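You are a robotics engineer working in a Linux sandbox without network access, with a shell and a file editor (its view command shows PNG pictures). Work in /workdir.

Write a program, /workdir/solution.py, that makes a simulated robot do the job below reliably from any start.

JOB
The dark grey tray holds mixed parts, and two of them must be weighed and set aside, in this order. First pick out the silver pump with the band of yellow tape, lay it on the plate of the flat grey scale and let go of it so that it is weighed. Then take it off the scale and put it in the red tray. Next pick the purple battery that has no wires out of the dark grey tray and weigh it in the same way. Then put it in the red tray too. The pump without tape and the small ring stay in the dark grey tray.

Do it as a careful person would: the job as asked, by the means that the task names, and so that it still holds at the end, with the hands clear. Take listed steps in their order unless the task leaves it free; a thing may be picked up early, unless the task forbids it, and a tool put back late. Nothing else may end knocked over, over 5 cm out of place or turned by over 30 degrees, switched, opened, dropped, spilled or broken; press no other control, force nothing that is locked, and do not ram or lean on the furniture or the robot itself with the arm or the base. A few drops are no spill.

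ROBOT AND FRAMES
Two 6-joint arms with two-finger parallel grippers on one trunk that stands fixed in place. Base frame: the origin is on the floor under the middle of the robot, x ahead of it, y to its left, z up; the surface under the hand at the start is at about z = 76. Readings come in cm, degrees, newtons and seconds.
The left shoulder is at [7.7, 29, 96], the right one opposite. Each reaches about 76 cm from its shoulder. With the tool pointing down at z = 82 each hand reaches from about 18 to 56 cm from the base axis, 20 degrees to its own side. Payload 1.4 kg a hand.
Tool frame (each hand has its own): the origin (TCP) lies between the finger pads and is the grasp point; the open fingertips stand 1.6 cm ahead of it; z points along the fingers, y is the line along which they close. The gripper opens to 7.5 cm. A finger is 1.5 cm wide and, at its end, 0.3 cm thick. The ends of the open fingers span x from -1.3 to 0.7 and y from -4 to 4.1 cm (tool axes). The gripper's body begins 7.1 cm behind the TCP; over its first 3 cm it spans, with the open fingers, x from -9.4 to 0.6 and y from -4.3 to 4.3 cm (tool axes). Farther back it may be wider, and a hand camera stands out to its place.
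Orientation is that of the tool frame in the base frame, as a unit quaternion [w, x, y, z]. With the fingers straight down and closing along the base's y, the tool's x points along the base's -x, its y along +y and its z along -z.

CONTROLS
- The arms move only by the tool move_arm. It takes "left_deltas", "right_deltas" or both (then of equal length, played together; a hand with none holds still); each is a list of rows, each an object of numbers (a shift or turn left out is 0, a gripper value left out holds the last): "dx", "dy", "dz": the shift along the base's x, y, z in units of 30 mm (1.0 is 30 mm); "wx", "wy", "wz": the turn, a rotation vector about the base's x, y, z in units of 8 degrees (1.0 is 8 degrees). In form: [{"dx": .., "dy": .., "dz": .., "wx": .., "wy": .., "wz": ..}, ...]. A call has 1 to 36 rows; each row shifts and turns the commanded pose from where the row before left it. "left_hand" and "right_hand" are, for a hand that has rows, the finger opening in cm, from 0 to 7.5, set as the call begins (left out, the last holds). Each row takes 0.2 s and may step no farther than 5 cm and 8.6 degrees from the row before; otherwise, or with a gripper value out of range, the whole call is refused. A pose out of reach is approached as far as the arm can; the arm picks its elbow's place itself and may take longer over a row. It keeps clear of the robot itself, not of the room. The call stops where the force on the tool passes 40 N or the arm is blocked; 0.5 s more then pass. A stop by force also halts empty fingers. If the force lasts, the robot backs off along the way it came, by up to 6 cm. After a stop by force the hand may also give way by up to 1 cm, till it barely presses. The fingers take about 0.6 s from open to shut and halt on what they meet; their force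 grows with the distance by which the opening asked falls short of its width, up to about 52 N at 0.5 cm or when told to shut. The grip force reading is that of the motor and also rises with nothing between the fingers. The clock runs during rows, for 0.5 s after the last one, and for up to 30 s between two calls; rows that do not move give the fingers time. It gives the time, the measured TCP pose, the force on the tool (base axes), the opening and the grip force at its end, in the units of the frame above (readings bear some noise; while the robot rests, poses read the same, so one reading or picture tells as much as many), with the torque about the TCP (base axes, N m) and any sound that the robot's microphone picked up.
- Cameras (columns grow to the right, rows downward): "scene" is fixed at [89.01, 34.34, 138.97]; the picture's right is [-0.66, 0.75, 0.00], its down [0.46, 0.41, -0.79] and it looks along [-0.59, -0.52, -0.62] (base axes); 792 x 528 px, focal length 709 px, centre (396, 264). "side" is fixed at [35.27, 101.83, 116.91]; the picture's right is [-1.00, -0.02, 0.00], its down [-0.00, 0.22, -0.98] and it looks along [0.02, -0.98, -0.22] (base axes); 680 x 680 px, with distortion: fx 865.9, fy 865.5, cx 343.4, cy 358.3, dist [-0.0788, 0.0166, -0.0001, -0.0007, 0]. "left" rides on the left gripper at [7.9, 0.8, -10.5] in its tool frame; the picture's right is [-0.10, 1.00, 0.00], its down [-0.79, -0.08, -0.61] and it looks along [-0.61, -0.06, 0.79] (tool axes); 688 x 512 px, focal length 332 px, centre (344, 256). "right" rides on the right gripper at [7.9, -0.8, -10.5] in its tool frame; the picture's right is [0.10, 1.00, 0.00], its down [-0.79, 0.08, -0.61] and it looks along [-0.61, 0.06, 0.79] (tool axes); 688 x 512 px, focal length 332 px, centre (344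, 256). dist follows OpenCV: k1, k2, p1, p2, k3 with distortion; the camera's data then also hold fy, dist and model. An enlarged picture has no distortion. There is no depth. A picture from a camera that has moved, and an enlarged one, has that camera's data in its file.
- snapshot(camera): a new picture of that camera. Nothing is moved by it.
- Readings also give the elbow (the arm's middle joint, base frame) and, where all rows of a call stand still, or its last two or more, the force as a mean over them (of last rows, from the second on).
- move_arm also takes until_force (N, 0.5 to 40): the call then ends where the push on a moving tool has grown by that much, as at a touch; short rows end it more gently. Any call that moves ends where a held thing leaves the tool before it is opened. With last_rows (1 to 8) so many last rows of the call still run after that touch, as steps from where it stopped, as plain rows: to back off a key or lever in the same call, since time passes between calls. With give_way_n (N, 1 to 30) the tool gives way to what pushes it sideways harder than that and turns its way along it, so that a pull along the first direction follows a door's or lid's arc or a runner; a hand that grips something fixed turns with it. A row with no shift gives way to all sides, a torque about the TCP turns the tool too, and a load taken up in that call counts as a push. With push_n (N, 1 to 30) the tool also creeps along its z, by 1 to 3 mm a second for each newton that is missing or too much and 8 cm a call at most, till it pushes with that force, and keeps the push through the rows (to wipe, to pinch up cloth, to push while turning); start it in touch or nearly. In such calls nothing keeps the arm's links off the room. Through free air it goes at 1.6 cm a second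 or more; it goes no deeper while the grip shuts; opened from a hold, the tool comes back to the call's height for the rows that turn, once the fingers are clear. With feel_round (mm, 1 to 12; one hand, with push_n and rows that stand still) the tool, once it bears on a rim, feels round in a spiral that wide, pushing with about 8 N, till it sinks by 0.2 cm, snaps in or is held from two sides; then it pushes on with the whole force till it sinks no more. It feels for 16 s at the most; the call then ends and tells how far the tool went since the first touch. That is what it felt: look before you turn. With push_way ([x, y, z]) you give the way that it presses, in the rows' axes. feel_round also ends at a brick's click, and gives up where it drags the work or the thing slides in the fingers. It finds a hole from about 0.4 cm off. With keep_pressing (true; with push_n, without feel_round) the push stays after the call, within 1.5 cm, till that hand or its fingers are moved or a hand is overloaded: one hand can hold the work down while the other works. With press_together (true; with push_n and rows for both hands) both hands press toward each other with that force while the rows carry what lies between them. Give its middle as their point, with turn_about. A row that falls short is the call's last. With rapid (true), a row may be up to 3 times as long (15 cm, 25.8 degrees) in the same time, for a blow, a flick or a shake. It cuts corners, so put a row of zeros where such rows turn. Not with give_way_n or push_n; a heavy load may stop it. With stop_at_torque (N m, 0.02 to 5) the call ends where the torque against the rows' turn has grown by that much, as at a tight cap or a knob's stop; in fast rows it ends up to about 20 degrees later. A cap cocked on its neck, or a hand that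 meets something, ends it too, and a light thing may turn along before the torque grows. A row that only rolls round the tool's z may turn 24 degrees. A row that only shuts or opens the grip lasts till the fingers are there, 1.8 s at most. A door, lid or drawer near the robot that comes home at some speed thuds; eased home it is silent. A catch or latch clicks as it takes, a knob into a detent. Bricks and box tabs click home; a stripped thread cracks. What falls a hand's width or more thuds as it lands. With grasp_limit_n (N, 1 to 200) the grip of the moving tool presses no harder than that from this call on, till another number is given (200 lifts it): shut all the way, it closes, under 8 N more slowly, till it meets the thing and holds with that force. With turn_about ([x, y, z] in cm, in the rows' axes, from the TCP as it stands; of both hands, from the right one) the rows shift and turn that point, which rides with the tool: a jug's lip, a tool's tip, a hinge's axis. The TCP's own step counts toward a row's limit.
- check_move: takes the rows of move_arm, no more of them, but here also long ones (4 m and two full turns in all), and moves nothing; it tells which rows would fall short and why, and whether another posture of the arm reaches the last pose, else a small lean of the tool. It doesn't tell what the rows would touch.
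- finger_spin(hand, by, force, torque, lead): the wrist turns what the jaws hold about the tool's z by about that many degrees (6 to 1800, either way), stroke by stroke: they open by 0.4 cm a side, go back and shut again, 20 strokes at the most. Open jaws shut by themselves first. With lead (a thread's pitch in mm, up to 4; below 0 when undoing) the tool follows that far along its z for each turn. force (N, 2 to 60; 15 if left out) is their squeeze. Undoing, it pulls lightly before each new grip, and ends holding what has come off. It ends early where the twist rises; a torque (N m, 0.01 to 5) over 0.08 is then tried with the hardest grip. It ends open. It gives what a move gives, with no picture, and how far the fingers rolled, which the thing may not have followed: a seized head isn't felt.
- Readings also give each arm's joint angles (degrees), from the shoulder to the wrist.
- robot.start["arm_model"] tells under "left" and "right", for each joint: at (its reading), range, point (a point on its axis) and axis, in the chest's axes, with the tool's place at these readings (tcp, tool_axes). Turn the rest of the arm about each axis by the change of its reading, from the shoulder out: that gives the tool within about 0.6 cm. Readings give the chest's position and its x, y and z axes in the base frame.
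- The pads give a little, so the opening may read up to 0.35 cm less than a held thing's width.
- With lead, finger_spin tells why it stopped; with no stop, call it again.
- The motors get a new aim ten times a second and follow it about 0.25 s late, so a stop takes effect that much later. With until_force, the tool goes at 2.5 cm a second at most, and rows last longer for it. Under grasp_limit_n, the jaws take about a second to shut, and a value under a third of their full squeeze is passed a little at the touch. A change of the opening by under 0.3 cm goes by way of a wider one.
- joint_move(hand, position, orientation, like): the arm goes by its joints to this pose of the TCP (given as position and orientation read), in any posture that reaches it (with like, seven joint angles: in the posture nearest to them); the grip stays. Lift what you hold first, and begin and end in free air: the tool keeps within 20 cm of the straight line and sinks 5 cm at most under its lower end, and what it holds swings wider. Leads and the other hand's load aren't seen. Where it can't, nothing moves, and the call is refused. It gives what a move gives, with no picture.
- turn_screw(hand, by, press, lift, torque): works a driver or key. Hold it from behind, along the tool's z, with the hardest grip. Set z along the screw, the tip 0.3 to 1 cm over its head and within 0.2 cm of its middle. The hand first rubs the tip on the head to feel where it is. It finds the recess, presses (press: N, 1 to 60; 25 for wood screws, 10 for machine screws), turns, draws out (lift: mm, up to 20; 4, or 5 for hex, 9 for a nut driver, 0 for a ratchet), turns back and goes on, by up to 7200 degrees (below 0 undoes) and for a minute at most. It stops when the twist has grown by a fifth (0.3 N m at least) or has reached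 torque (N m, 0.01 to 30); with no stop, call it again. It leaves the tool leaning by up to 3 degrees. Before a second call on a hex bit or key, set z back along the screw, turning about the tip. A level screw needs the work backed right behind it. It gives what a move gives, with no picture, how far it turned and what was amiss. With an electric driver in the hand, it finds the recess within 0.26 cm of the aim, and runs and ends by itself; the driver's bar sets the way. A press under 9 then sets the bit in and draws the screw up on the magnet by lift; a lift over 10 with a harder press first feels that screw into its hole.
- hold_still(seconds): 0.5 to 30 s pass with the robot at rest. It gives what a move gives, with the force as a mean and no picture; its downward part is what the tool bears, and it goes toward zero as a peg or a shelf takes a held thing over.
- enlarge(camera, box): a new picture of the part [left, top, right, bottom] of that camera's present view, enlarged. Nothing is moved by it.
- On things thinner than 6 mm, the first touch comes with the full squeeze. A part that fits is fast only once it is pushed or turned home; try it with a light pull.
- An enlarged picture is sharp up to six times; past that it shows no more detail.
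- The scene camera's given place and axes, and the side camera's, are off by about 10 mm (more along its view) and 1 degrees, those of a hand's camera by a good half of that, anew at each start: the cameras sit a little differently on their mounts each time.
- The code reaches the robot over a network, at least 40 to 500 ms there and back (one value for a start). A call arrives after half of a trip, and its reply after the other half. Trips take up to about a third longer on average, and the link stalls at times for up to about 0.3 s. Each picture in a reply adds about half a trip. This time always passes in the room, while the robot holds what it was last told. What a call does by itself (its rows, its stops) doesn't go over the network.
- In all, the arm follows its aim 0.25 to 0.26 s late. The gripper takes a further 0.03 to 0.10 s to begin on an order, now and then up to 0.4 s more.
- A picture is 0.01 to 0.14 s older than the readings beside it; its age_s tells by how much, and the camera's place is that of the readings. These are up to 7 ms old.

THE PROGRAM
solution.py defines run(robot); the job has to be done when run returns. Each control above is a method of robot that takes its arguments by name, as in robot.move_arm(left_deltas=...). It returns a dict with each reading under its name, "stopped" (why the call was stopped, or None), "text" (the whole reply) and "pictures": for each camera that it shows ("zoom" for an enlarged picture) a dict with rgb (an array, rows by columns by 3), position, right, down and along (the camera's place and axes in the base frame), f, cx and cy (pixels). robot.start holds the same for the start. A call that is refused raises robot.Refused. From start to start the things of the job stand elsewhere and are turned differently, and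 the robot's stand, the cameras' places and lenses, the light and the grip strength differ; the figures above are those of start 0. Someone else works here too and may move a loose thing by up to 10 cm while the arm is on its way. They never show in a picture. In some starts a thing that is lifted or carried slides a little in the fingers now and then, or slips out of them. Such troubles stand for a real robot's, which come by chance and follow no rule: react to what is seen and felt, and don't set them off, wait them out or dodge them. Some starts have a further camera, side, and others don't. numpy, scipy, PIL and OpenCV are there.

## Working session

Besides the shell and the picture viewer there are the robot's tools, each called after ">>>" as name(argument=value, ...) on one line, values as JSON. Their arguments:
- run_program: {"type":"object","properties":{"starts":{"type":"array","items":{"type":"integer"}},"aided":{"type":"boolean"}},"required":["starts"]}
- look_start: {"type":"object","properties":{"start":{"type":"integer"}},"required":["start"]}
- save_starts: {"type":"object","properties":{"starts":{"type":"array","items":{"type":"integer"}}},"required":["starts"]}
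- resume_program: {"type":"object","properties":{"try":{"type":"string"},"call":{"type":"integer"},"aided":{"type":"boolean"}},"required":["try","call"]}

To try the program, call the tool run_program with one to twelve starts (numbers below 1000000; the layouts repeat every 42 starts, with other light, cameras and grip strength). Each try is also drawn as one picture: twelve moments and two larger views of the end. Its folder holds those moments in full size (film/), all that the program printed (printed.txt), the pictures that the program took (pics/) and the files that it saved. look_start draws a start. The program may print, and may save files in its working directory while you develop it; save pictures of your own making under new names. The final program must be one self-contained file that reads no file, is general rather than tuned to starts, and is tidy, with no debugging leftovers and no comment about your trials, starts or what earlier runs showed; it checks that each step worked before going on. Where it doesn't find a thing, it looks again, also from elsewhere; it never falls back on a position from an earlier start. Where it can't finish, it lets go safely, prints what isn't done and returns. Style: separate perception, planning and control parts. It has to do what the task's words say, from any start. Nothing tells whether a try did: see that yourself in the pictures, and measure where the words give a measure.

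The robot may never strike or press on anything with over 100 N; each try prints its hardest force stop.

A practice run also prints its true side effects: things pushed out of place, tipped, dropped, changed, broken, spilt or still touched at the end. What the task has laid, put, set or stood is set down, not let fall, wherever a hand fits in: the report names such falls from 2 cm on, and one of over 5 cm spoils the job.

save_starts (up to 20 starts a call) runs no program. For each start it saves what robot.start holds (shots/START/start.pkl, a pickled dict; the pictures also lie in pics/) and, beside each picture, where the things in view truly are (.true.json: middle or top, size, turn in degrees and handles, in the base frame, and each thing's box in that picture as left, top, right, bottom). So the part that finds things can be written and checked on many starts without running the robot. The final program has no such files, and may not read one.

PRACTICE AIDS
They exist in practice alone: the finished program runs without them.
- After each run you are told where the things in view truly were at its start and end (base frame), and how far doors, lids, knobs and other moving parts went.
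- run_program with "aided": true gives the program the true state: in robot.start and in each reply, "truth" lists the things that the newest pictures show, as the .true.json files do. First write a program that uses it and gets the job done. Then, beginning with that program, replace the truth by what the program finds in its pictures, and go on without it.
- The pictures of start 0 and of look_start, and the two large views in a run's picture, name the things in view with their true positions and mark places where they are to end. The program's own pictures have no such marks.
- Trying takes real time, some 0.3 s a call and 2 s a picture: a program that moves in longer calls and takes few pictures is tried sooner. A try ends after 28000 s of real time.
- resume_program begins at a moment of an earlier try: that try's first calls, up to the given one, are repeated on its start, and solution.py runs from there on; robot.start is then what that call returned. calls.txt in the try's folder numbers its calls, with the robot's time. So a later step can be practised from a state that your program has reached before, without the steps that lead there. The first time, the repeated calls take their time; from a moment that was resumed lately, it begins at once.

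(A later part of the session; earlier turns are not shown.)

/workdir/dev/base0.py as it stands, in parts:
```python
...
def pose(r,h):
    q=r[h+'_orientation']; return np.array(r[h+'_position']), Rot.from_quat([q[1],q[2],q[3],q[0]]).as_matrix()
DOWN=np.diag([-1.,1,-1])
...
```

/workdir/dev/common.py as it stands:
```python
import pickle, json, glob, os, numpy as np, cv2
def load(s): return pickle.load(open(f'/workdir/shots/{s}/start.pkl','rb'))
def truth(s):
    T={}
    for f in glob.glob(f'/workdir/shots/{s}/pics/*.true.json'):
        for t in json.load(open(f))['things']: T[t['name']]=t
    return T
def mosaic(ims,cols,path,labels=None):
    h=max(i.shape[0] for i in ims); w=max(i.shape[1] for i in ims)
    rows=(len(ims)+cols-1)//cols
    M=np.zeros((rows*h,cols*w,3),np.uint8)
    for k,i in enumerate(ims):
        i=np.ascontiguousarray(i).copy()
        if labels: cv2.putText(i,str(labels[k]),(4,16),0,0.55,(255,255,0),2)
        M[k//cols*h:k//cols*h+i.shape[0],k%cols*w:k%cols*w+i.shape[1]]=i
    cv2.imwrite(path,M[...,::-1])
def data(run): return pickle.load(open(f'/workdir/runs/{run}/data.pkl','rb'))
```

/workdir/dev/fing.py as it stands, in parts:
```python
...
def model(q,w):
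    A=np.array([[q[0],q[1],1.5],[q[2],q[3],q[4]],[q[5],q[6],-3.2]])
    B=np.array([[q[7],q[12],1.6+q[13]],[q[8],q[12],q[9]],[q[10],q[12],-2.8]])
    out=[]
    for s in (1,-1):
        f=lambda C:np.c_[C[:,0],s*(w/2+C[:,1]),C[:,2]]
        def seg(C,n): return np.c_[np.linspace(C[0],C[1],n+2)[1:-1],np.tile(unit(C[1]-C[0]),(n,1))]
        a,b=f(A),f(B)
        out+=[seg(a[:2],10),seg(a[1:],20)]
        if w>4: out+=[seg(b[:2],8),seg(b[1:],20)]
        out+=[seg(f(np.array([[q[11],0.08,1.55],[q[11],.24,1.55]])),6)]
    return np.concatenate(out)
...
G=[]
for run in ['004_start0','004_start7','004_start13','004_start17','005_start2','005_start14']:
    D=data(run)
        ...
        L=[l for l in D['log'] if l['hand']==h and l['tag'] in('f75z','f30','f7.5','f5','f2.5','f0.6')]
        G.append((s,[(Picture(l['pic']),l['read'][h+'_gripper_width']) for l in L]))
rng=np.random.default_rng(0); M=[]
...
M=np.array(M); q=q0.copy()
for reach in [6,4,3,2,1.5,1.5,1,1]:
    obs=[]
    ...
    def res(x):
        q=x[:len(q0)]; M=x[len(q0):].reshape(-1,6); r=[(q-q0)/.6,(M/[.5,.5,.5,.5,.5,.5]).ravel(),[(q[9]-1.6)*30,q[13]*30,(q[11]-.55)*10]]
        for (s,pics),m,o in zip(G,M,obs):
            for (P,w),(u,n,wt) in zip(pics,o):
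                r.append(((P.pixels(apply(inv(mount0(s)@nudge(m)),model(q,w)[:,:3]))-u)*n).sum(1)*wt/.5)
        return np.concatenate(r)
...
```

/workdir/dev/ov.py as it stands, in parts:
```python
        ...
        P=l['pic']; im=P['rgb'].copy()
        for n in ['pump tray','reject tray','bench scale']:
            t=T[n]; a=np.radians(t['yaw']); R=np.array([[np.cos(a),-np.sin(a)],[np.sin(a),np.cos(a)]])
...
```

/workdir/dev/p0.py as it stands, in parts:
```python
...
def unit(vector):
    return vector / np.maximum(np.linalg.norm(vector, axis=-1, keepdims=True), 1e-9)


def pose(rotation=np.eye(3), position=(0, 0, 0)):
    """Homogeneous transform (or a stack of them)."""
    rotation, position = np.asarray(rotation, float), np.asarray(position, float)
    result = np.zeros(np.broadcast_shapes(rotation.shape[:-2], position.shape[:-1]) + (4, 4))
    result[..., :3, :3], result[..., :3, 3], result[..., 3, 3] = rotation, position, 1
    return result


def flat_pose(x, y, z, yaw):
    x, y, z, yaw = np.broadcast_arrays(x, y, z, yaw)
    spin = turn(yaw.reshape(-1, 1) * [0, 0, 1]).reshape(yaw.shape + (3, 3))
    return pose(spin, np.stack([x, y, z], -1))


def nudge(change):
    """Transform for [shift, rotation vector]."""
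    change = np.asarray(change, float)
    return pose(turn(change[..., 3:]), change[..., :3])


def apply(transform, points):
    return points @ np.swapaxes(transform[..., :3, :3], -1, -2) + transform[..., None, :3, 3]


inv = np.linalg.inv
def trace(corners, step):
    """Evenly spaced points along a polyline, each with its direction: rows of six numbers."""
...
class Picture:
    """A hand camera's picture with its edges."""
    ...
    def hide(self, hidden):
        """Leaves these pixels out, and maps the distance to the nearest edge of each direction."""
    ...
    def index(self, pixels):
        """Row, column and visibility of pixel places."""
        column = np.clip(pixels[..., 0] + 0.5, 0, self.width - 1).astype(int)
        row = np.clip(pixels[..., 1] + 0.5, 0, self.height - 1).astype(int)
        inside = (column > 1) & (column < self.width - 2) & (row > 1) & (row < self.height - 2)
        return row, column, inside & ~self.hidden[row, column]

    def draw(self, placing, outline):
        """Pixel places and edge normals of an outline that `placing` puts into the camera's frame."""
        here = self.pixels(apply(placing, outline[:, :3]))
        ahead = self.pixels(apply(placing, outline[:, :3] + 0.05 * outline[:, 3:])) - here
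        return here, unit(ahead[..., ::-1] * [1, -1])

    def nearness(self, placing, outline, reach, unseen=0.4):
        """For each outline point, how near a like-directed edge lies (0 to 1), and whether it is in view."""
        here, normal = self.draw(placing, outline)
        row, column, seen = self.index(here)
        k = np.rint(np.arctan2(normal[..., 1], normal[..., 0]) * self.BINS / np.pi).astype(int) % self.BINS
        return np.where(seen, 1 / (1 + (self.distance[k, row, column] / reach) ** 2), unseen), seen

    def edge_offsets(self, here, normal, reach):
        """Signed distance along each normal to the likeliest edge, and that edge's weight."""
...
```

View /tmp/a.png

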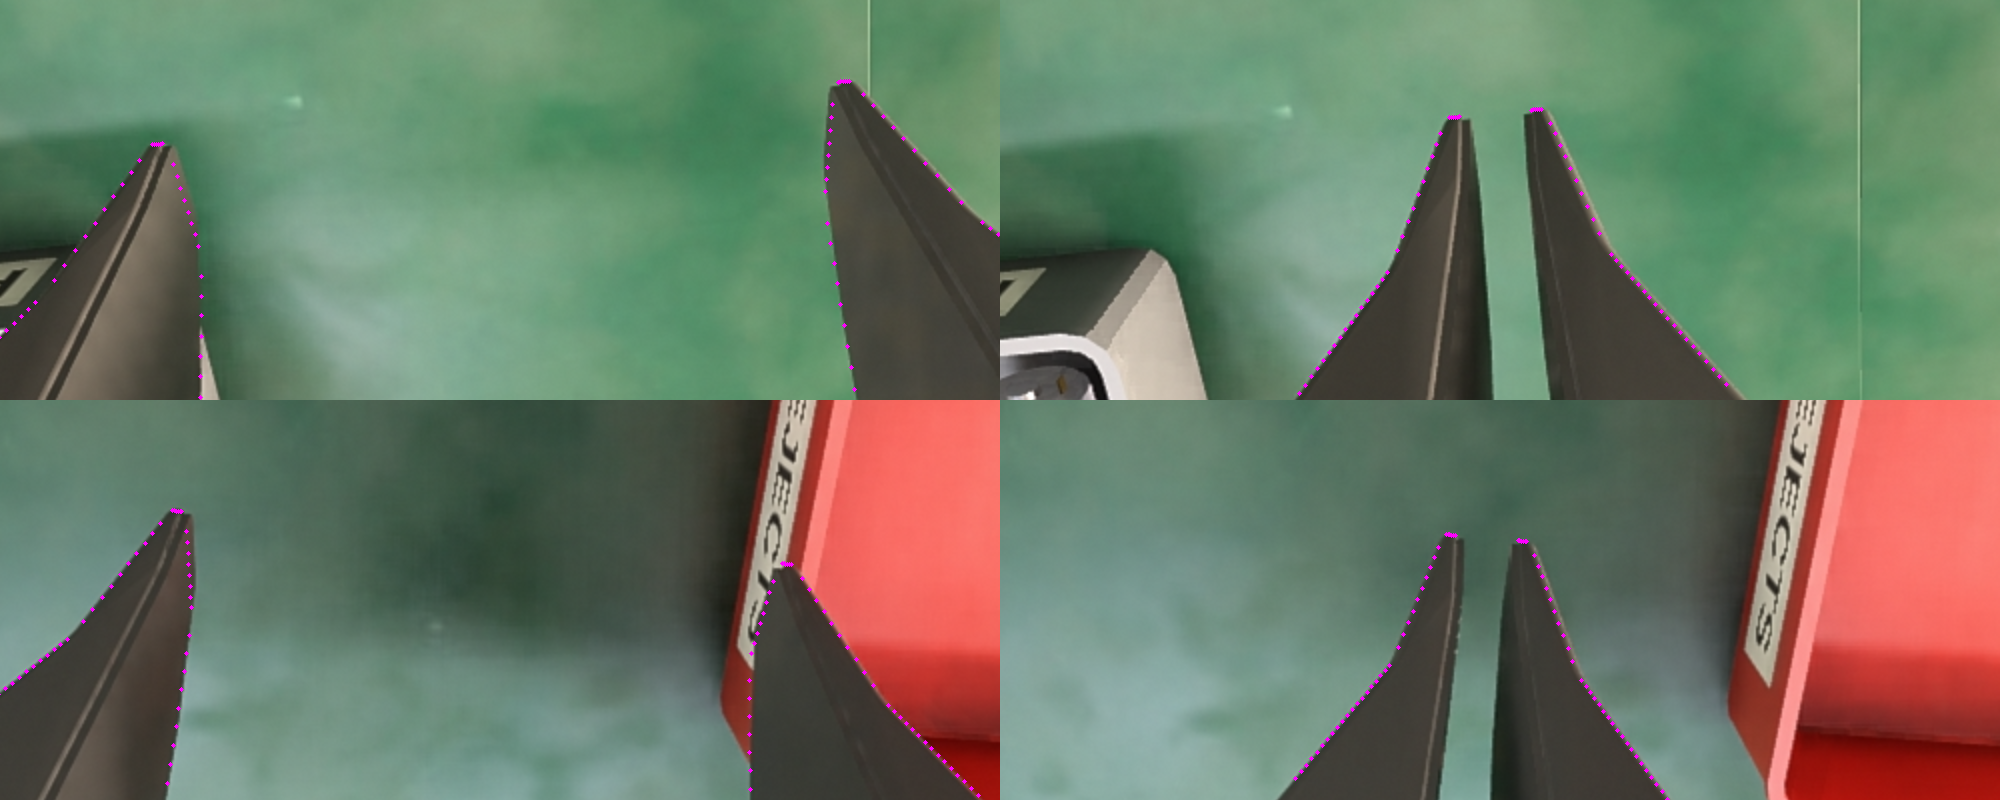

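```bash
cd /workdir/dev; sed -i 's/B=np.array(\[\[q\[7\],q\[12\],1.6+q\[13\]\],\[q\[8\],q\[12\],q\[9\]\],\[q\[10\],q\[12\],-2.8\]\])/B=np.array([[.45,q[13],1.6],[-.55,q[7],1.6],[q[8],q[12],1.0],[q[10],q[12],-2.8]])/; s/seg(b\[:2\],8),seg(b\[1:\],20)/seg(b[:2],8),seg(b[2:],20)/; s/q0=np.array(.*/q0=np.array([.58,.26,.62,.71,-1.13,.63,1.57,0,-1.45,1.6,-4.05,.6,0.07,0])/; s/,q\[13\]\*30//; s/for reach in \[6,4,3,2,1.5,1.5,1,1\]/for reach in [3,2,1.5,1,1]/' fing.py; (python3 fing.py > fing.log 2>&1 &)
cat > p1.py <<'E'
from p0 import *
from collections import namedtuple
Fit = namedtuple('Fit', 'change support score doubt')


def fit(views, spread, start=None, rounds=9, crowd=500):
    """The likeliest change of a pose, given the edges in some pictures.

    Each view is (picture, placing, outline): placing(changes) gives the outline's poses in the camera's
    frame. `spread` is the change expected beforehand. An annealed search is followed by least squares.
    """
    spread = np.asarray(spread, float)
    rng = np.random.default_rng(0)

    def slopes(picture, placing, outline, change):
        here, normal = picture.draw(placing(change + np.vstack([0 * spread, 0.01 * np.diag(spread)])), outline)
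        return here[0], normal[0], 100 * ((here[1:] - here[0]) * normal[0]).sum(-1).T

    def rate(changes, reach):
        near = np.hstack([picture.nearness(placing(changes), outline, reach)[0]
                          for picture, placing, outline in views])
        return near.mean(1) - 0.004 * ((changes / spread) ** 2).sum(1)

    def polish(change):
        for reach in (2, 1.5, 1.2, 1, 1):
            stiffness, pull = np.eye(len(spread)), -change / spread
            for picture, placing, outline in views:
                here, normal, slope = slopes(picture, placing, outline, change)
                offset, weight = picture.edge_offsets(here, normal, reach)
                stiffness = stiffness + slope.T @ (slope * weight[:, None])
                pull = pull + slope.T @ (offset * weight)
            change = change + spread * np.linalg.solve(stiffness, pull)
        near, seen = np.hstack([picture.nearness(placing(change), outline, 1.5) for picture, placing, outline in views])
        support = (near[seen > 0] > 0.5).sum() / max(seen.sum(), 25)
        return Fit(change, support, rate(change[None], 1.0)[0], spread * np.sqrt(np.diag(inv(stiffness))))

    moves = []
    for picture, placing, outline in views:
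        here, _, slope = slopes(picture, placing, outline, 0 * spread)
        moves.append(slope[picture.index(here)[2]])
    moves = np.vstack(moves)
    if len(moves) < 12:
        return Fit(0 * spread, 0.0, 0.0, spread)
    metric = moves.T @ moves / len(moves)
    changes = spread * rng.normal(size=(3 * crowd, len(spread)))
    for reach in np.geomspace(np.clip(0.35 * np.sqrt(np.trace(metric)), 2, 12), 1.5, rounds):
        best = changes[np.argsort(-rate(changes, reach))[:crowd // 10]]
        shake = np.linalg.cholesky(inv(metric * len(spread) / reach ** 2 + 4 * np.eye(len(spread))))
        steps = rng.normal(size=(crowd, len(spread))) @ shake.T * rng.uniform(0.3, 1.6, (crowd, 1))
        changes = np.vstack([best, np.repeat(best, 10, 0) + spread * steps])
    leaders = changes[np.argsort(-rate(changes, 1.5))[:24:6]]
    return max(map(polish, leaders), key=lambda result: result.score)


def rounded_box(half_x, half_y, radius, z, step=0.5, middle=(0, 0)):
    """Outline of a level rectangle with round corners, counterclockwise."""
    corners = []
    for k, (sx, sy) in enumerate([(1, 1), (-1, 1), (-1, -1), (1, -1)]):
        for angle in np.radians(90 * k + np.linspace(0, 90, 7)):
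            corners.append([middle[0] + sx * (half_x - radius) + radius * np.cos(angle),
                            middle[1] + sy * (half_y - radius) + radius * np.sin(angle), z])
    return trace(corners + corners[:1], step)


def facing(outline, eye):
    """The part of a counterclockwise outline whose wall faces the eye."""
    outward = np.cross(outline[:, 3:], [0, 0, 1])
    return outline[(unit(eye - outline[:, :3]) * outward).sum(1) > 0.12]


def tray_outline(eye):
    return np.vstack([rounded_box(7.5, 5.75, 0.7, 4), rounded_box(7.25, 5.5, 0.45, 4),
                      facing(rounded_box(7.5, 5.75, 0.7, 0, 0.8), eye)])


def scale_outline(eye):
    return rounded_box(11, 8.5, 1.8, 1.7)


def finger_outline(opening):
    edges = [([(0.58, 0.26, 1.5), (0.62, 0.71, -1.13), (0.63, 1.57, -3.2)], 0.2),
             ([(0.6, 0.08, 1.55), (0.6, 0.24, 1.55)], 0.03),
             ([(0.45, 0, 1.6), (-0.55, 0, 1.6)], 0.15),
             ([(-1.47, 0.07, 1.0), (-4.05, 0.07, -2.8)], 0.25)]
    return np.vstack([trace((np.array(corners) + [0, opening / 2, 0]) * [1, side, 1], step)
                      for corners, step in edges for side in (1, -1)])


def gripper_lumps(opening):
    """Convex pieces that cover the gripper, as corner points in the tool frame."""
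    tip = [(x, t, z) for x, t, z in [(0.6, 0, 1.6), (-0.8, 0, 1.6), (0.6, 0.3, 1.6), (-0.8, 0.3, 1.6)]]
    knee = [(x, t, -1.13) for x in (0.65, -3.0) for t in (0, 0.72)]
    root = [(x, t, -4.9) for x in (0.65, -6.0) for t in (0, 2.35)]
    base = [(x, t, z) for x in (0.7, -9.4) for t in (0, 2.6) for z in (-4.9, -7.1)]
    lumps = [(np.array(corners) + [0, opening / 2, 0]) * [1, side, 1]
             for corners in (tip + knee, knee + root, base) for side in (1, -1)]
    half = max(4.4, opening / 2 + 2.6)
    return lumps + [np.array([(x, y, z) for x in (0.7, -9.4) for y in (-half, half) for z in (-5.6, -9)])]


def cover(picture, placing, lumps, margin):
    """Mask of the pixels that these convex pieces hide."""
    mask = np.zeros((picture.height, picture.width), np.uint8)
    for lump in lumps:
        pixels = np.clip(picture.pixels(apply(placing, lump)), -4000, 4000)
        cv2.fillConvexPoly(mask, cv2.convexHull(np.rint(pixels).astype(np.int32)), 1)
    return cv2.dilate(mask, np.ones((2 * margin + 1,) * 2, np.uint8)) > 0


def tool_pose(reading, hand):
    w, x, y, z = reading[hand + '_orientation']
    return pose(Rotation.from_quat([x, y, z, w]).as_matrix(), reading[hand + '_position'])
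E
cat > t1.py <<'E'
from common import *; from p1 import *; import time,sys
np.set_printoptions(precision=2,suppress=True,linewidth=200)
def mount0(side):
    al=unit(np.array([-.61,-.06*side,.79])); r=unit(np.array([-.1*side,1,0])); r=unit(r-al*(r@al))
    return pose(np.column_stack([r,np.cross(al,r),al]),[7.92,.78*side,-10.5])
def dots(P,pl,o,im,c=(255,0,255),k=1):
    here,n=P.draw(pl,o)
    for u in here[P.index(here)[2]]: cv2.circle(im,tuple(np.rint(u*k+(k-1)/2).astype(int)),1,c,-1)
def tpose(t): return flat_pose(*t['centre'][:2],76,t['yaw']+90)
if __name__=='__main__':
  out=[]
  for run in ['004_start0','004_start7','004_start13','004_start17']:
    D=data(run); T={t['name']:t for t in D['truth']}
    for h,s in (('left',1),('right',-1)):
        L=[l for l in D['log'] if l['hand']==h]
        m0=mount0(s); t0=time.time()
        r=fit([(Picture(l['pic']),lambda c:inv(m0@nudge(c)),finger_outline(7.5)) for l in L[:1]],[.45,.45,.6,.35,.35,.35])
        print(run,h,'mount',r.change,round(r.support,2),r.doubt,round(time.time()-t0,2)); m=m0@nudge(r.change)
        for l in L:
            if l['tag'][0]=='f': continue
            P=Picture(l['pic']); P.hide(cover(P,inv(m),gripper_lumps(l['read'][h+'_gripper_width']),3))
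            tool=P.nominal@inv(m0)
            names={'survey':['pump tray','bench scale'] if s>0 else ['reject tray','bench scale'],'trayhi':['pump tray'],'pump':['pump tray'],'bat':['pump tray'],'scalehi':['bench scale'],'scale':['bench scale'],'redhi':['reject tray'],'red':['reject tray']}[l['tag']]
            im=P.rgb.copy(); im[P.hidden]//=2
            for n in names:
                W=tpose(T[n]); eye=(inv(W)@tool@m)[:3,3]; o=(scale_outline if 'scale' in n else tray_outline)(eye)
                pl=lambda c:inv(tool@nudge(c)@m)@W
                t0=time.time(); r=fit([(P,pl,o)],[.6,.6,.6,3,3,3])
                print('    %-8s %-12s'%(l['tag'],n),r.change,round(r.support,2),r.doubt,round(time.time()-t0,2))
                dots(P,pl(r.change),o,im)
            out.append((run,h,l['tag'],im))
  pickle.dump(out,open('/tmp/out.pkl','wb'))
E
python3 t1.py; tail -14 fing.log | head -1
```

```text
004_start0 left mount [-0.02 -0.25  0.21  0.05 -0.06 -0.12] 0.83 [0.07 0.05 0.04 0.23 0.28 0.14] 0.32
    survey   pump tray    [ 0.04  0.1  -0.41 -1.97  1.15 -0.14] 0.82 [0.12 0.24 0.2  0.59 0.35 0.26] 0.36
    survey   bench scale  [ 0.15 -0.21  0.07 -1.89  0.54 -0.32] 0.98 [0.28 0.15 0.43 0.5  0.33 0.31] 0.27
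    trayhi   pump tray    [-0.1   0.38 -0.12 -1.47  0.93 -0.27] 0.95 [0.06 0.13 0.05 0.52 0.26 0.13] 0.42
    pump     pump tray    [ 0.09  0.42  0.09 -1.81  0.88 -0.07] 0.86 [0.01 0.03 0.02 0.28 0.1  0.12] 0.4
    bat      pump tray    [ 0.25  0.1  -0.3  -0.52  2.97 -0.64] 0.73 [0.01 0.02 0.04 0.19 0.11 0.08] 0.38
    scalehi  bench scale  [ 0.31  0.34  0.27 -1.67  1.95 -0.03] 0.98 [0.06 0.06 0.03 0.22 0.22 0.14] 0.31
    scale    bench scale  [ 0.31  0.35  0.24 -1.6   1.76 -0.01] 0.97 [0.03 0.01 0.02 0.1  0.19 0.1 ] 0.28
004_start0 right mount [ 0.43 -0.45  0.27  0.32 -0.08 -0.37] 0.98 [0.07 0.05 0.03 0.21 0.26 0.12] 0.37
    survey   reject tray  [-0.24  0.21 -0.63 -2.65 -1.22 -1.67] 0.94 [0.13 0.32 0.18 0.54 0.35 0.35] 0.38
    survey   bench scale  [ 0.08  0.38 -0.09 -1.89 -2.26 -2.11] 1.0 [0.1  0.16 0.25 0.37 0.27 0.2 ] 0.26
    scalehi  bench scale  [-0.07  0.37 -0.48 -0.32 -2.41 -1.93] 1.0 [0.15 0.28 0.07 0.87 0.46 0.17] 0.38
    scale    bench scale  [-0.08  0.33 -0.52 -0.36 -2.26 -2.  ] 0.97 [0.04 0.05 0.02 0.2  0.17 0.12] 0.26
    redhi    reject tray  [-0.12 -0.07 -0.58 -1.38 -1.9  -2.06] 0.98 [0.08 0.13 0.03 0.52 0.33 0.19] 0.37
    red      reject tray  [-0.22 -0.05 -0.51  0.72 -2.29 -2.2 ] 0.87 [0.04 0.04 0.02 0.26 0.26 0.15] 0.36
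004_start7 left mount [-0.31 -0.64  0.12  0.09  0.08  0.1 ] 0.94 [0.07 0.05 0.03 0.24 0.27 0.13] 0.29
    survey   pump tray    [-0.25 -0.09  0.21  2.1  -1.68 -1.14] 0.97 [0.47 0.45 0.58 0.88 1.12 0.31] 0.42
    survey   bench scale  [ 0.01 -0.34 -0.19  1.97 -1.88 -1.14] 0.99 [0.16 0.12 0.13 0.24 0.42 0.13] 0.34
    trayhi   pump tray    [-0.1  -0.06 -0.22  1.76 -2.27 -1.35] 0.72 [0.06 0.14 0.04 0.58 0.26 0.13] 0.41
    pump     pump tray    [-0.11  0.02 -0.4   2.4  -1.64 -1.69] 0.76 [0.01 0.04 0.02 0.31 0.11 0.14] 0.39
    bat      pump tray    [ 0.3   0.29 -0.52 -2.98 -2.02 -0.01] 0.71 [0.01 0.02 0.05 0.22 0.11 0.08] 0.5
    scalehi  bench scale  [-0.19  0.12 -0.39  1.37 -2.61 -1.23] 0.96 [0.1  0.18 0.16 0.57 0.21 0.17] 0.27
    scale    bench scale  [ 0.13  0.1  -0.81  1.41 -2.74 -1.07] 0.97 [0.11 0.11 0.14 0.35 0.18 0.18] 0.27
004_start7 right mount [-0.84  0.15  0.76 -0.12 -0.19  0.02] 0.92 [0.08 0.05 0.03 0.25 0.3  0.14] 0.31
    survey   reject tray  [-0.01  0.16 -0.54  0.48 -0.5  -1.4 ] 0.97 [0.14 0.1  0.21 0.3  0.28 0.2 ] 0.38
    survey   bench scale  [ 0.3  -0.16  0.11 -0.63 -0.73 -1.13] 1.0 [0.33 0.54 0.57 0.78 0.87 0.28] 0.24
    redhi    reject tray  [ 0.23 -0.31 -0.28 -0.26 -0.72 -1.35] 0.84 [0.1  0.15 0.04 0.59 0.43 0.19] 0.34
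    red      reject tray  [ 0.    0.05 -0.06  0.06  0.24 -1.82] 0.83 [0.08 0.05 0.04 0.4  0.25 0.17] 0.39
004_start13 left mount [0.28 0.43 0.73 0.01 0.24 0.47] 0.84 [0.07 0.05 0.03 0.22 0.29 0.13] 0.29
    survey   pump tray    [ 0.1   0.2  -0.58 -0.46  0.88 -2.3 ] 0.85 [0.1  0.27 0.22 0.58 0.31 0.29] 0.39
    survey   bench scale  [-0.2   0.08 -0.14 -0.4   0.76 -2.37] 1.0 [0.45 0.32 0.47 0.56 0.56 0.42] 0.28
    trayhi   pump tray    [ 0.12  0.29 -0.05 -0.57  0.33 -2.81] 0.99 [0.05 0.12 0.04 0.5  0.25 0.11] 0.34
    pump     pump tray    [ 0.2   0.31 -0.   -0.58  0.56 -2.66] 0.97 [0.02 0.03 0.02 0.3  0.11 0.15] 0.41
    bat      pump tray    [ 0.35 -0.06 -0.1  -0.11  1.19 -2.69] 0.92 [0.05 0.12 0.09 0.79 0.37 0.19] 0.38
    scalehi  bench scale  [ 0.56  0.36 -0.05 -0.17  1.05 -2.76] 0.99 [0.06 0.04 0.05 0.12 0.24 0.11] 0.26
    scale    bench scale  [ 0.5   0.26  0.12 -0.81  1.02 -2.45] 0.99 [0.03 0.02 0.03 0.11 0.19 0.1 ] 0.28
004_start13 right mount [-0.44  0.38  0.25  0.17 -0.11  0.25] 0.85 [0.08 0.05 0.03 0.23 0.29 0.14] 0.31
    survey   reject tray  [-0.58  0.17 -0.84 -1.48  0.32 -0.56] 0.88 [0.15 0.33 0.17 0.65 0.38 0.34] 0.43
    survey   bench scale  [-0.29  0.42  0.01 -1.03 -1.39 -0.99] 1.0 [0.1  0.21 0.27 0.42 0.24 0.24] 0.28
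    scalehi  bench scale  [-0.47  0.22 -0.29  0.34 -1.47 -0.7 ] 1.0 [0.16 0.24 0.05 0.69 0.43 0.17] 0.41
    scale    bench scale  [ 0.09  0.11 -0.33  0.33 -1.16 -0.81] 0.99 [0.04 0.04 0.02 0.2  0.19 0.12] 0.29
    redhi    reject tray  [-0.29  0.06 -0.61 -0.9  -0.23 -1.43] 0.86 [0.12 0.21 0.05 0.86 0.5  0.24] 0.47
    red      reject tray  [-0.13  0.02 -0.38  0.36 -1.19 -1.32] 0.64 [0.03 0.03 0.02 0.24 0.29 0.14] 0.43
004_start17 left mount [-0.03  0.22  0.21 -0.31 -0.1   0.01] 0.83 [0.07 0.05 0.04 0.21 0.27 0.13] 0.31
    survey   pump tray    [-0.1   0.4   0.08  0.21  0.64 -0.01] 0.82 [0.17 0.15 0.19 0.39 0.4  0.25] 0.48
    survey   bench scale  [ 0.03 -0.54 -0.11 -0.95 -0.01 -0.15] 0.99 [0.19 0.13 0.4  0.37 0.24 0.25] 0.3
    trayhi   pump tray    [-0.02  0.45  0.01 -0.25  0.26 -0.17] 0.82 [0.06 0.14 0.05 0.57 0.27 0.13] 0.48
    pump     pump tray    [ 0.11  0.47  0.15 -0.7   0.33 -0.19] 0.86 [0.01 0.03 0.02 0.32 0.11 0.16] 0.37
    bat      pump tray    [ 0.38  0.01 -0.17 -0.12  2.   -0.39] 0.76 [0.01 0.02 0.05 0.25 0.12 0.08] 0.38
    scalehi  bench scale  [0.59 0.77 0.16 0.68 0.93 0.31] 0.99 [0.06 0.09 0.03 0.31 0.21 0.17] 0.26
    scale    bench scale  [ 0.44  0.24  0.34 -0.5   1.13  0.57] 0.93 [0.02 0.01 0.03 0.08 0.17 0.07] 0.34
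004_start17 right mount [-0.04  0.22 -0.27  0.1  -0.04  0.21] 0.93 [0.07 0.05 0.03 0.22 0.27 0.12] 0.39
    survey   reject tray  [-0.31  0.45 -0.48 -0.41 -1.78  1.1 ] 0.83 [0.14 0.13 0.21 0.32 0.36 0.22] 0.41
    survey   bench scale  [-0.09  0.15 -0.15 -0.7  -2.76  0.99] 0.98 [0.08 0.21 0.2  0.44 0.23 0.21] 0.26
    scalehi  bench scale  [ 0.11  0.63 -0.48  1.29 -2.72  0.92] 1.0 [0.15 0.18 0.06 0.54 0.42 0.16] 0.35
    scale    bench scale  [ 0.1   0.51 -0.53  1.02 -2.53  0.91] 1.0 [0.05 0.06 0.03 0.22 0.18 0.13] 0.32
    redhi    reject tray  [-0.24  0.09 -0.55  0.59 -2.96  1.23] 0.77 [0.18 0.26 0.09 0.97 0.64 0.21] 0.49
    red      reject tray  [-0.05 -0.14 -0.75  1.61 -1.42  0.16] 0.78 [0.02 0.04 0.02 0.27 0.18 0.11] 0.57
```

```bash
cd /workdir/dev; cat > t2.py <<'E'
from t1 import *
def rect(P,pl,z,hx,hy,k):
    X,Y=np.meshgrid(np.arange(-hx,hx,1/k),np.arange(-hy,hy,1/k))
    uv=P.pixels(apply(pl,np.c_[X.ravel(),Y.ravel(),np.full(X.size,z)])).reshape(*X.shape,2).astype(np.float32)
    return cv2.remap(P.rgb,uv[...,0],uv[...,1],cv2.INTER_CUBIC)
D=data('005_start14'); T={t['name']:t for t in D['truth']}
ims=[]
for h,s,tag,n,z in [('right',-1,'scalez','bench scale',1.8),('left',1,'topz','pump tray',4),('left',1,'pumpz2','pump tray',1.5)]:
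    L={l['tag']:l for l in D['log'] if l['hand']==h}; m0=mount0(s)
    m=m0@nudge(fit([(Picture(L['f7.5']['pic']),lambda c:inv(m0@nudge(c)),finger_outline(7.5))],[.45,.45,.6,.35,.35,.35]).change)
    P=Picture(L['top2' if tag=='pumpz2' else tag]['pic']); P.hide(cover(P,inv(m),gripper_lumps(7.5),3)); tool=P.nominal@inv(m0); W=tpose(T[n])
    o=(scale_outline if 'scale' in n else tray_outline)((inv(W)@tool@m)[:3,3]); pl=lambda c:inv(tool@nudge(c)@m)@W
    r=fit([(P,pl,o)],[.6,.6,.6,3,3,3]); print(r)
    k=40; hx,hy=(12,9.5) if 'scale' in n else (8.5,6.5)
    if 'scale' not in n: k=56
    im=rect(Picture(L[tag]['pic']),pl(r.change),z,hx,hy,k)
    for x in range(-12,13):
        cv2.line(im,(int((x+hx)*k),0),(int((x+hx)*k),2000),(0,255,255) if x%5==0 else (0,120,255),1)
        cv2.line(im,(0,int((x+hy)*k)),(2000,int((x+hy)*k)),(0,255,255) if x%5==0 else (0,120,255),1)
    ims.append(im)
O=pickle.load(open('/tmp/out.pkl','rb'))
ims.append(cv2.resize([o[3] for o in O if o[:3]==('004_start7','left','bat')][0],None,fx=1.4,fy=1.4))
mosaic(ims,2,'/tmp/a.png')
E
python3 t2.py;  tail -14 fing.log | head -2
```

```text
Fit(change=array([-0.29, -0.59,  0.13,  3.69,  1.74, -3.5 ]), support=np.float64(0.9576271186440678), score=np.float64(0.7654083839690621), doubt=array([0.04, 0.09, 0.03, 0.25, 0.12, 0.07]))
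Fit(change=array([ 0.1 ,  0.25, -0.47, -2.55, -1.99, -2.92]), support=np.float64(0.5714285714285714), score=np.float64(0.5241283803523251), doubt=array([0.1 , 0.1 , 0.05, 0.4 , 0.3 , 0.11]))
Fit(change=array([-0.24,  0.2 ,  0.13, -2.19, -1.62, -2.8 ]), support=np.float64(0.8494623655913979), score=np.float64(0.6102246272141314), doubt=array([0.1 , 0.14, 0.08, 0.61, 0.46, 0.19]))
```

View /tmp/a.png

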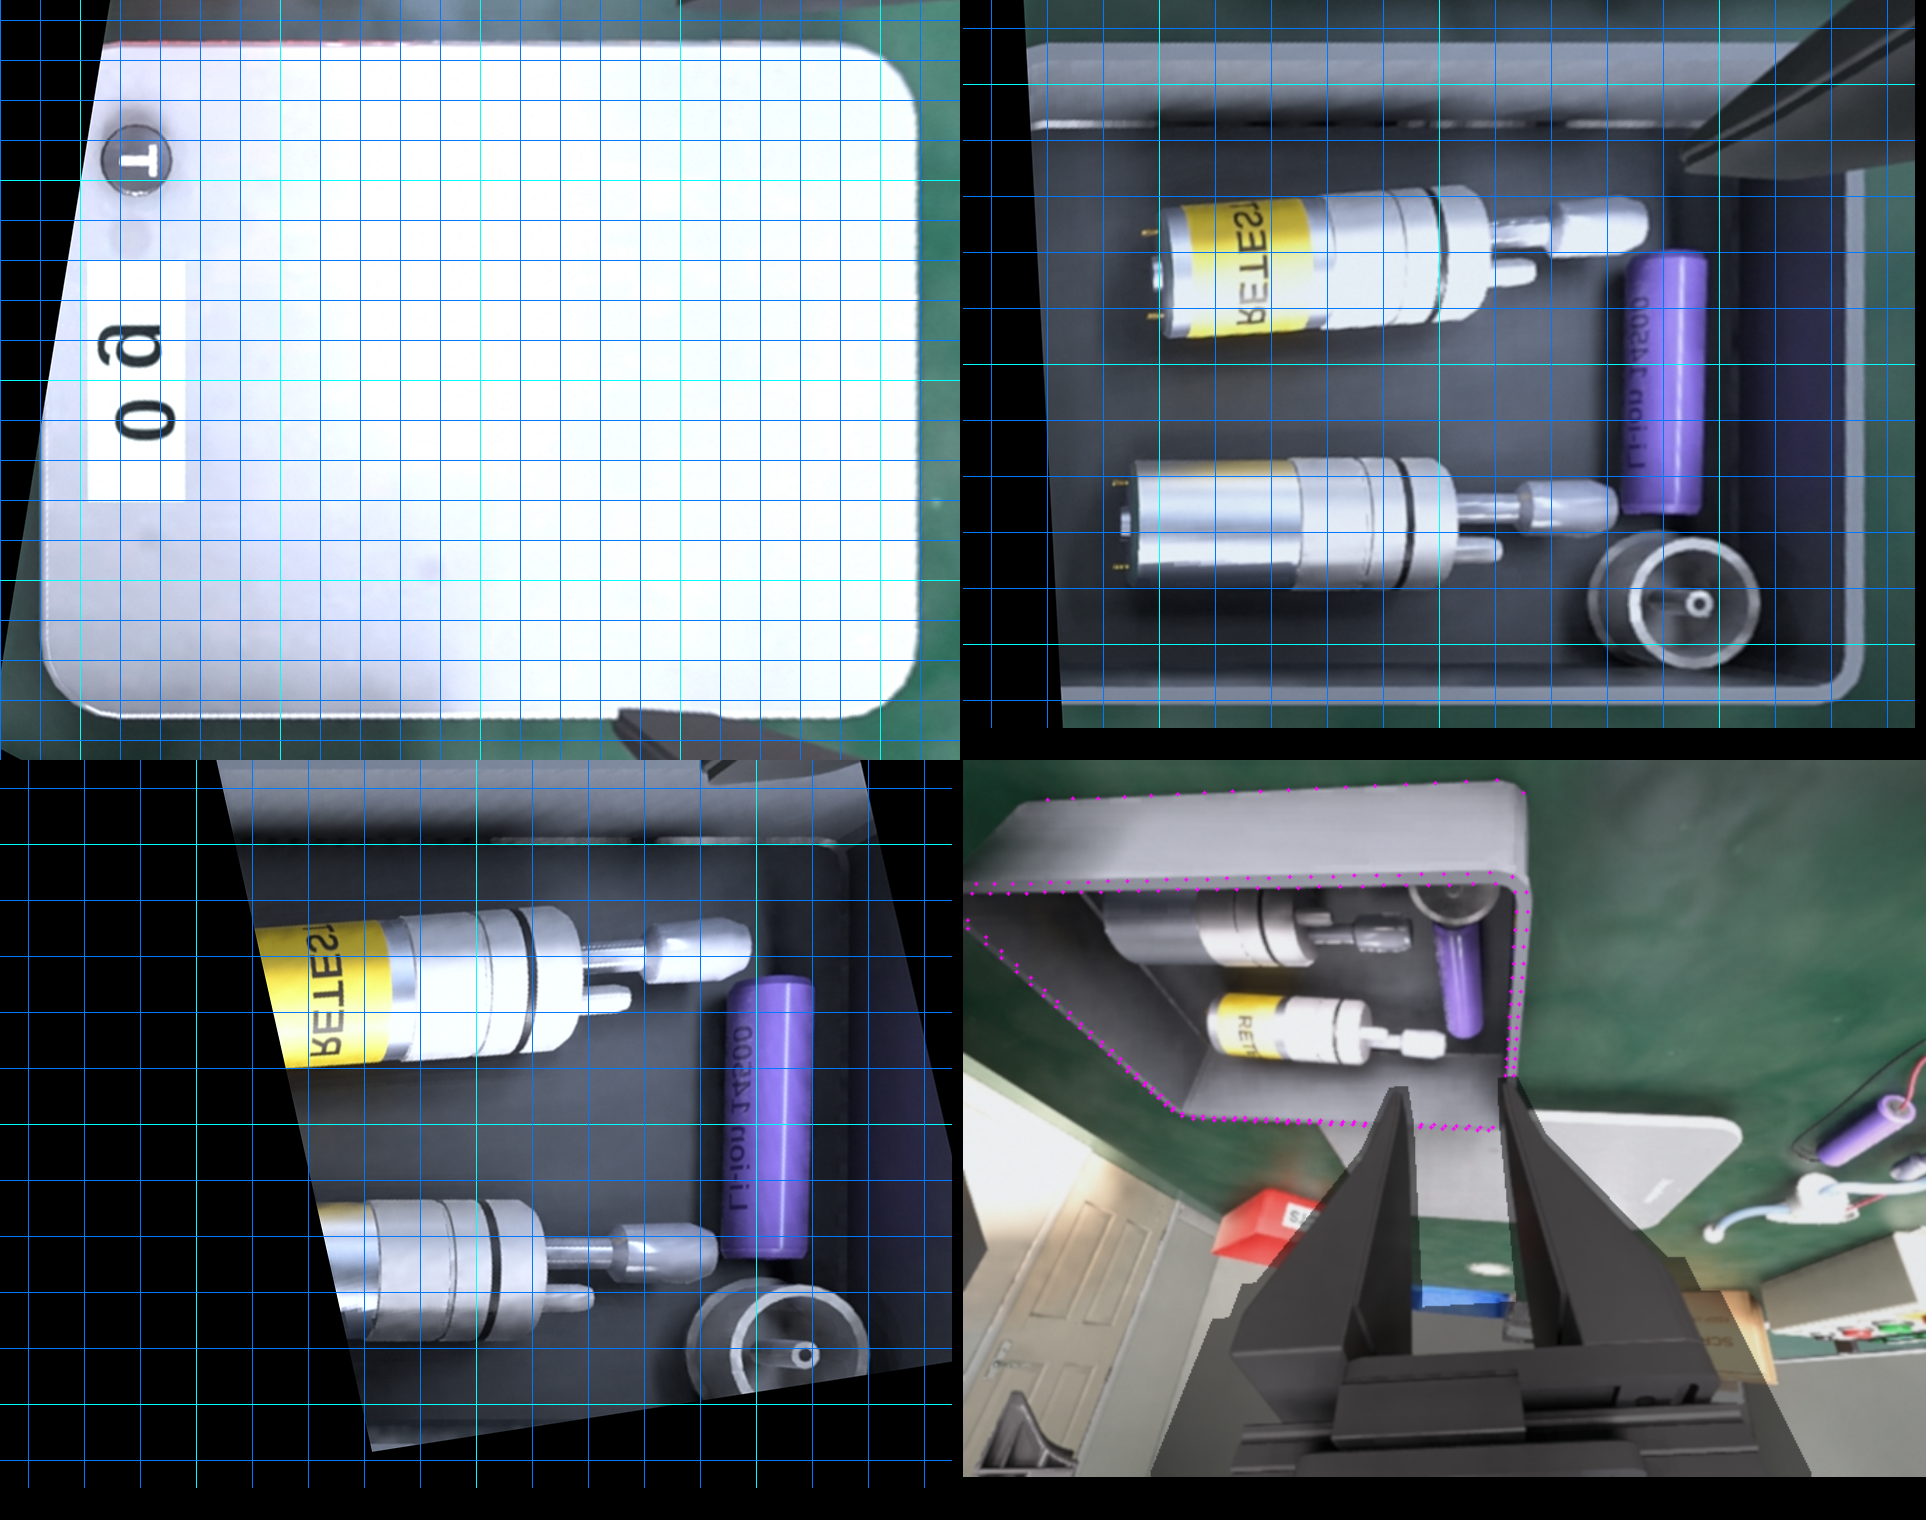

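```bash
cd /workdir/dev; tail -14 fing.log | head -1; cat > t3.py <<'E'
from common import *; from p1 import *
np.set_printoptions(precision=2,suppress=True,linewidth=200)
def tri(obs):
    A=np.zeros((3,3));b=np.zeros(3)
    for s,u,v in obs:
        P=load(s)['pictures']['scene']; d=unit(P['along']+P['right']*(u-P['cx'])/P['f']+P['down']*(v-P['cy'])/P['f']); M=np.eye(3)-np.outer(d,d); A+=M;b+=M@P['position']
    return np.linalg.solve(A,b)
print('beam top front right corner',tri([(5,203,131),(21,197,114.5),(16,103,140),(1,384,150),(0,332,116)]))
print('beam bottom',tri([(5,207,158),(21,203,141),(16,105,227-0),(0,333,148)][:2]+[(0,333,148)]))
class Arm:
    """The kinematics of one arm: a turning base, three pitch joints and a two-joint wrist."""

    def __init__(self, model, chest):
        moving = [k for k, (low, high) in enumerate(model['range']) if high > low]
        self.limits = np.array(model['range'])[moving]
        self.zero = np.array(model['at'])[moving]
        points = apply(chest, np.array(model['point'])[moving])
        axes = np.array(model['axis'])[moving] @ chest[:3, :3].T
        tool = chest @ pose(np.transpose(model['tool_axes']), model['tcp'])
        wrist = points[5] + axes[5] * ((points[4] - points[5]) @ axes[5])
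        self.base = points[0]
        self.wrist_in_tool = apply(inv(tool), wrist[None])[0]
        outward = unit((wrist - self.base) * [1, 1, 0])
        across = np.cross([0, 0, 1], outward)
        chain = (np.vstack([points[1:4], wrist]) - self.base) @ (outward + [0, 0, 1j])
        self.shoulder, self.links = chain[0], np.diff(chain)
        self.reference = 0
        self.hand_link = self.links[2] / (np.cross(tool[:3, 2], across) @ (outward + [0, 0, 1j]))
        self.signs = np.sign([axes[0, 2], *(axes[1:4] @ -across), axes[4] @ np.cross(tool[:3, 2], across), axes[5] @ tool[:3, 2]])
        self.reference = self.angles(tool)

    def angles(self, tools):
        wrist = tools[..., :3, :3] @ self.wrist_in_tool + tools[..., :3, 3] - self.base
        outward = unit(wrist * [1, 1, 0])
        across, plane = np.cross([0, 0, 1], outward), outward + [0, 0, 1j]
        hinge = unit(np.cross(tools[..., :3, 2], across))
        hand = self.hand_link * (hinge * plane).sum(-1)
        span = (wrist * plane).sum(-1) - hand - self.shoulder
        upper, fore, length = abs(self.links[0]), abs(self.links[1]), abs(span)
        upper_way = np.angle(span) + np.arccos(np.clip((upper ** 2 + length ** 2 - fore ** 2) / (2 * upper * length), -1, 1))
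        fore_way = np.angle(span - upper * np.exp(1j * upper_way))
        return np.degrees(np.stack([
            np.arctan2(outward[..., 1], outward[..., 0]), upper_way, fore_way - upper_way, np.angle(hand) - fore_way,
            np.arcsin((tools[..., :3, 2] * across).sum(-1)),
            np.arctan2((tools[..., :3, 1] * hinge).sum(-1), -(tools[..., :3, 0] * hinge).sum(-1))], -1))
    def joints(self, tools):
        return self.zero + self.signs * (self.angles(tools) - self.reference)
D=data('004_start7'); S=D['start']
for h in ('left','right'):
    A=Arm(S['arm_model'][h],pose(np.transpose(S['chest axes']),S['chest position'])); print(A.signs,A.wrist_in_tool,abs(A.links))
    for l in D['log']:
        if l['hand']==h and l['tag'] in('bat','pump','scale','red'): print(A.joints(tool_pose(l['read'],h)),np.delete(l['read'][h+'_joint angles'],2))
E
python3 t3.py
```

```text
1 [ 0.6   0.25  0.64  0.71 -1.22  0.65  1.54  0.02 -1.56  1.6  -3.99  0.57  0.09  0.02] 0.16897424574741898
beam top front right corner [ 16.87 -41.95  89.31]
beam bottom [ 16.15 -42.91  81.81]
[-1. -1. -1. -1.  1. -1.] [ -4.4   -0.01 -16.63] [26.41 25.22  7.4 ]
[-10.39  -5.68 146.75  20.98 100.42  29.25] [-10.5  -5.8 146.9  20.8 100.3  29.2]
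[-27.62  14.82 122.82  45.74  68.27 -71.79] [-27.7  14.9 122.7  45.8  68.2 -71.9]
[ -7.34  17.84 124.02   9.22  90.29   0.16] [ -7.3  17.8 123.9   9.4  90.2   0.2]
[ 1. -1. -1. -1. -1.  1.] [ -4.41   0.   -16.63] [26.4  25.23  7.4 ]
[ 41.55  44.69  73.78  45.69  77.67 -39.32] [ 41.5  44.7  73.7  45.8  77.6 -39.4]
```

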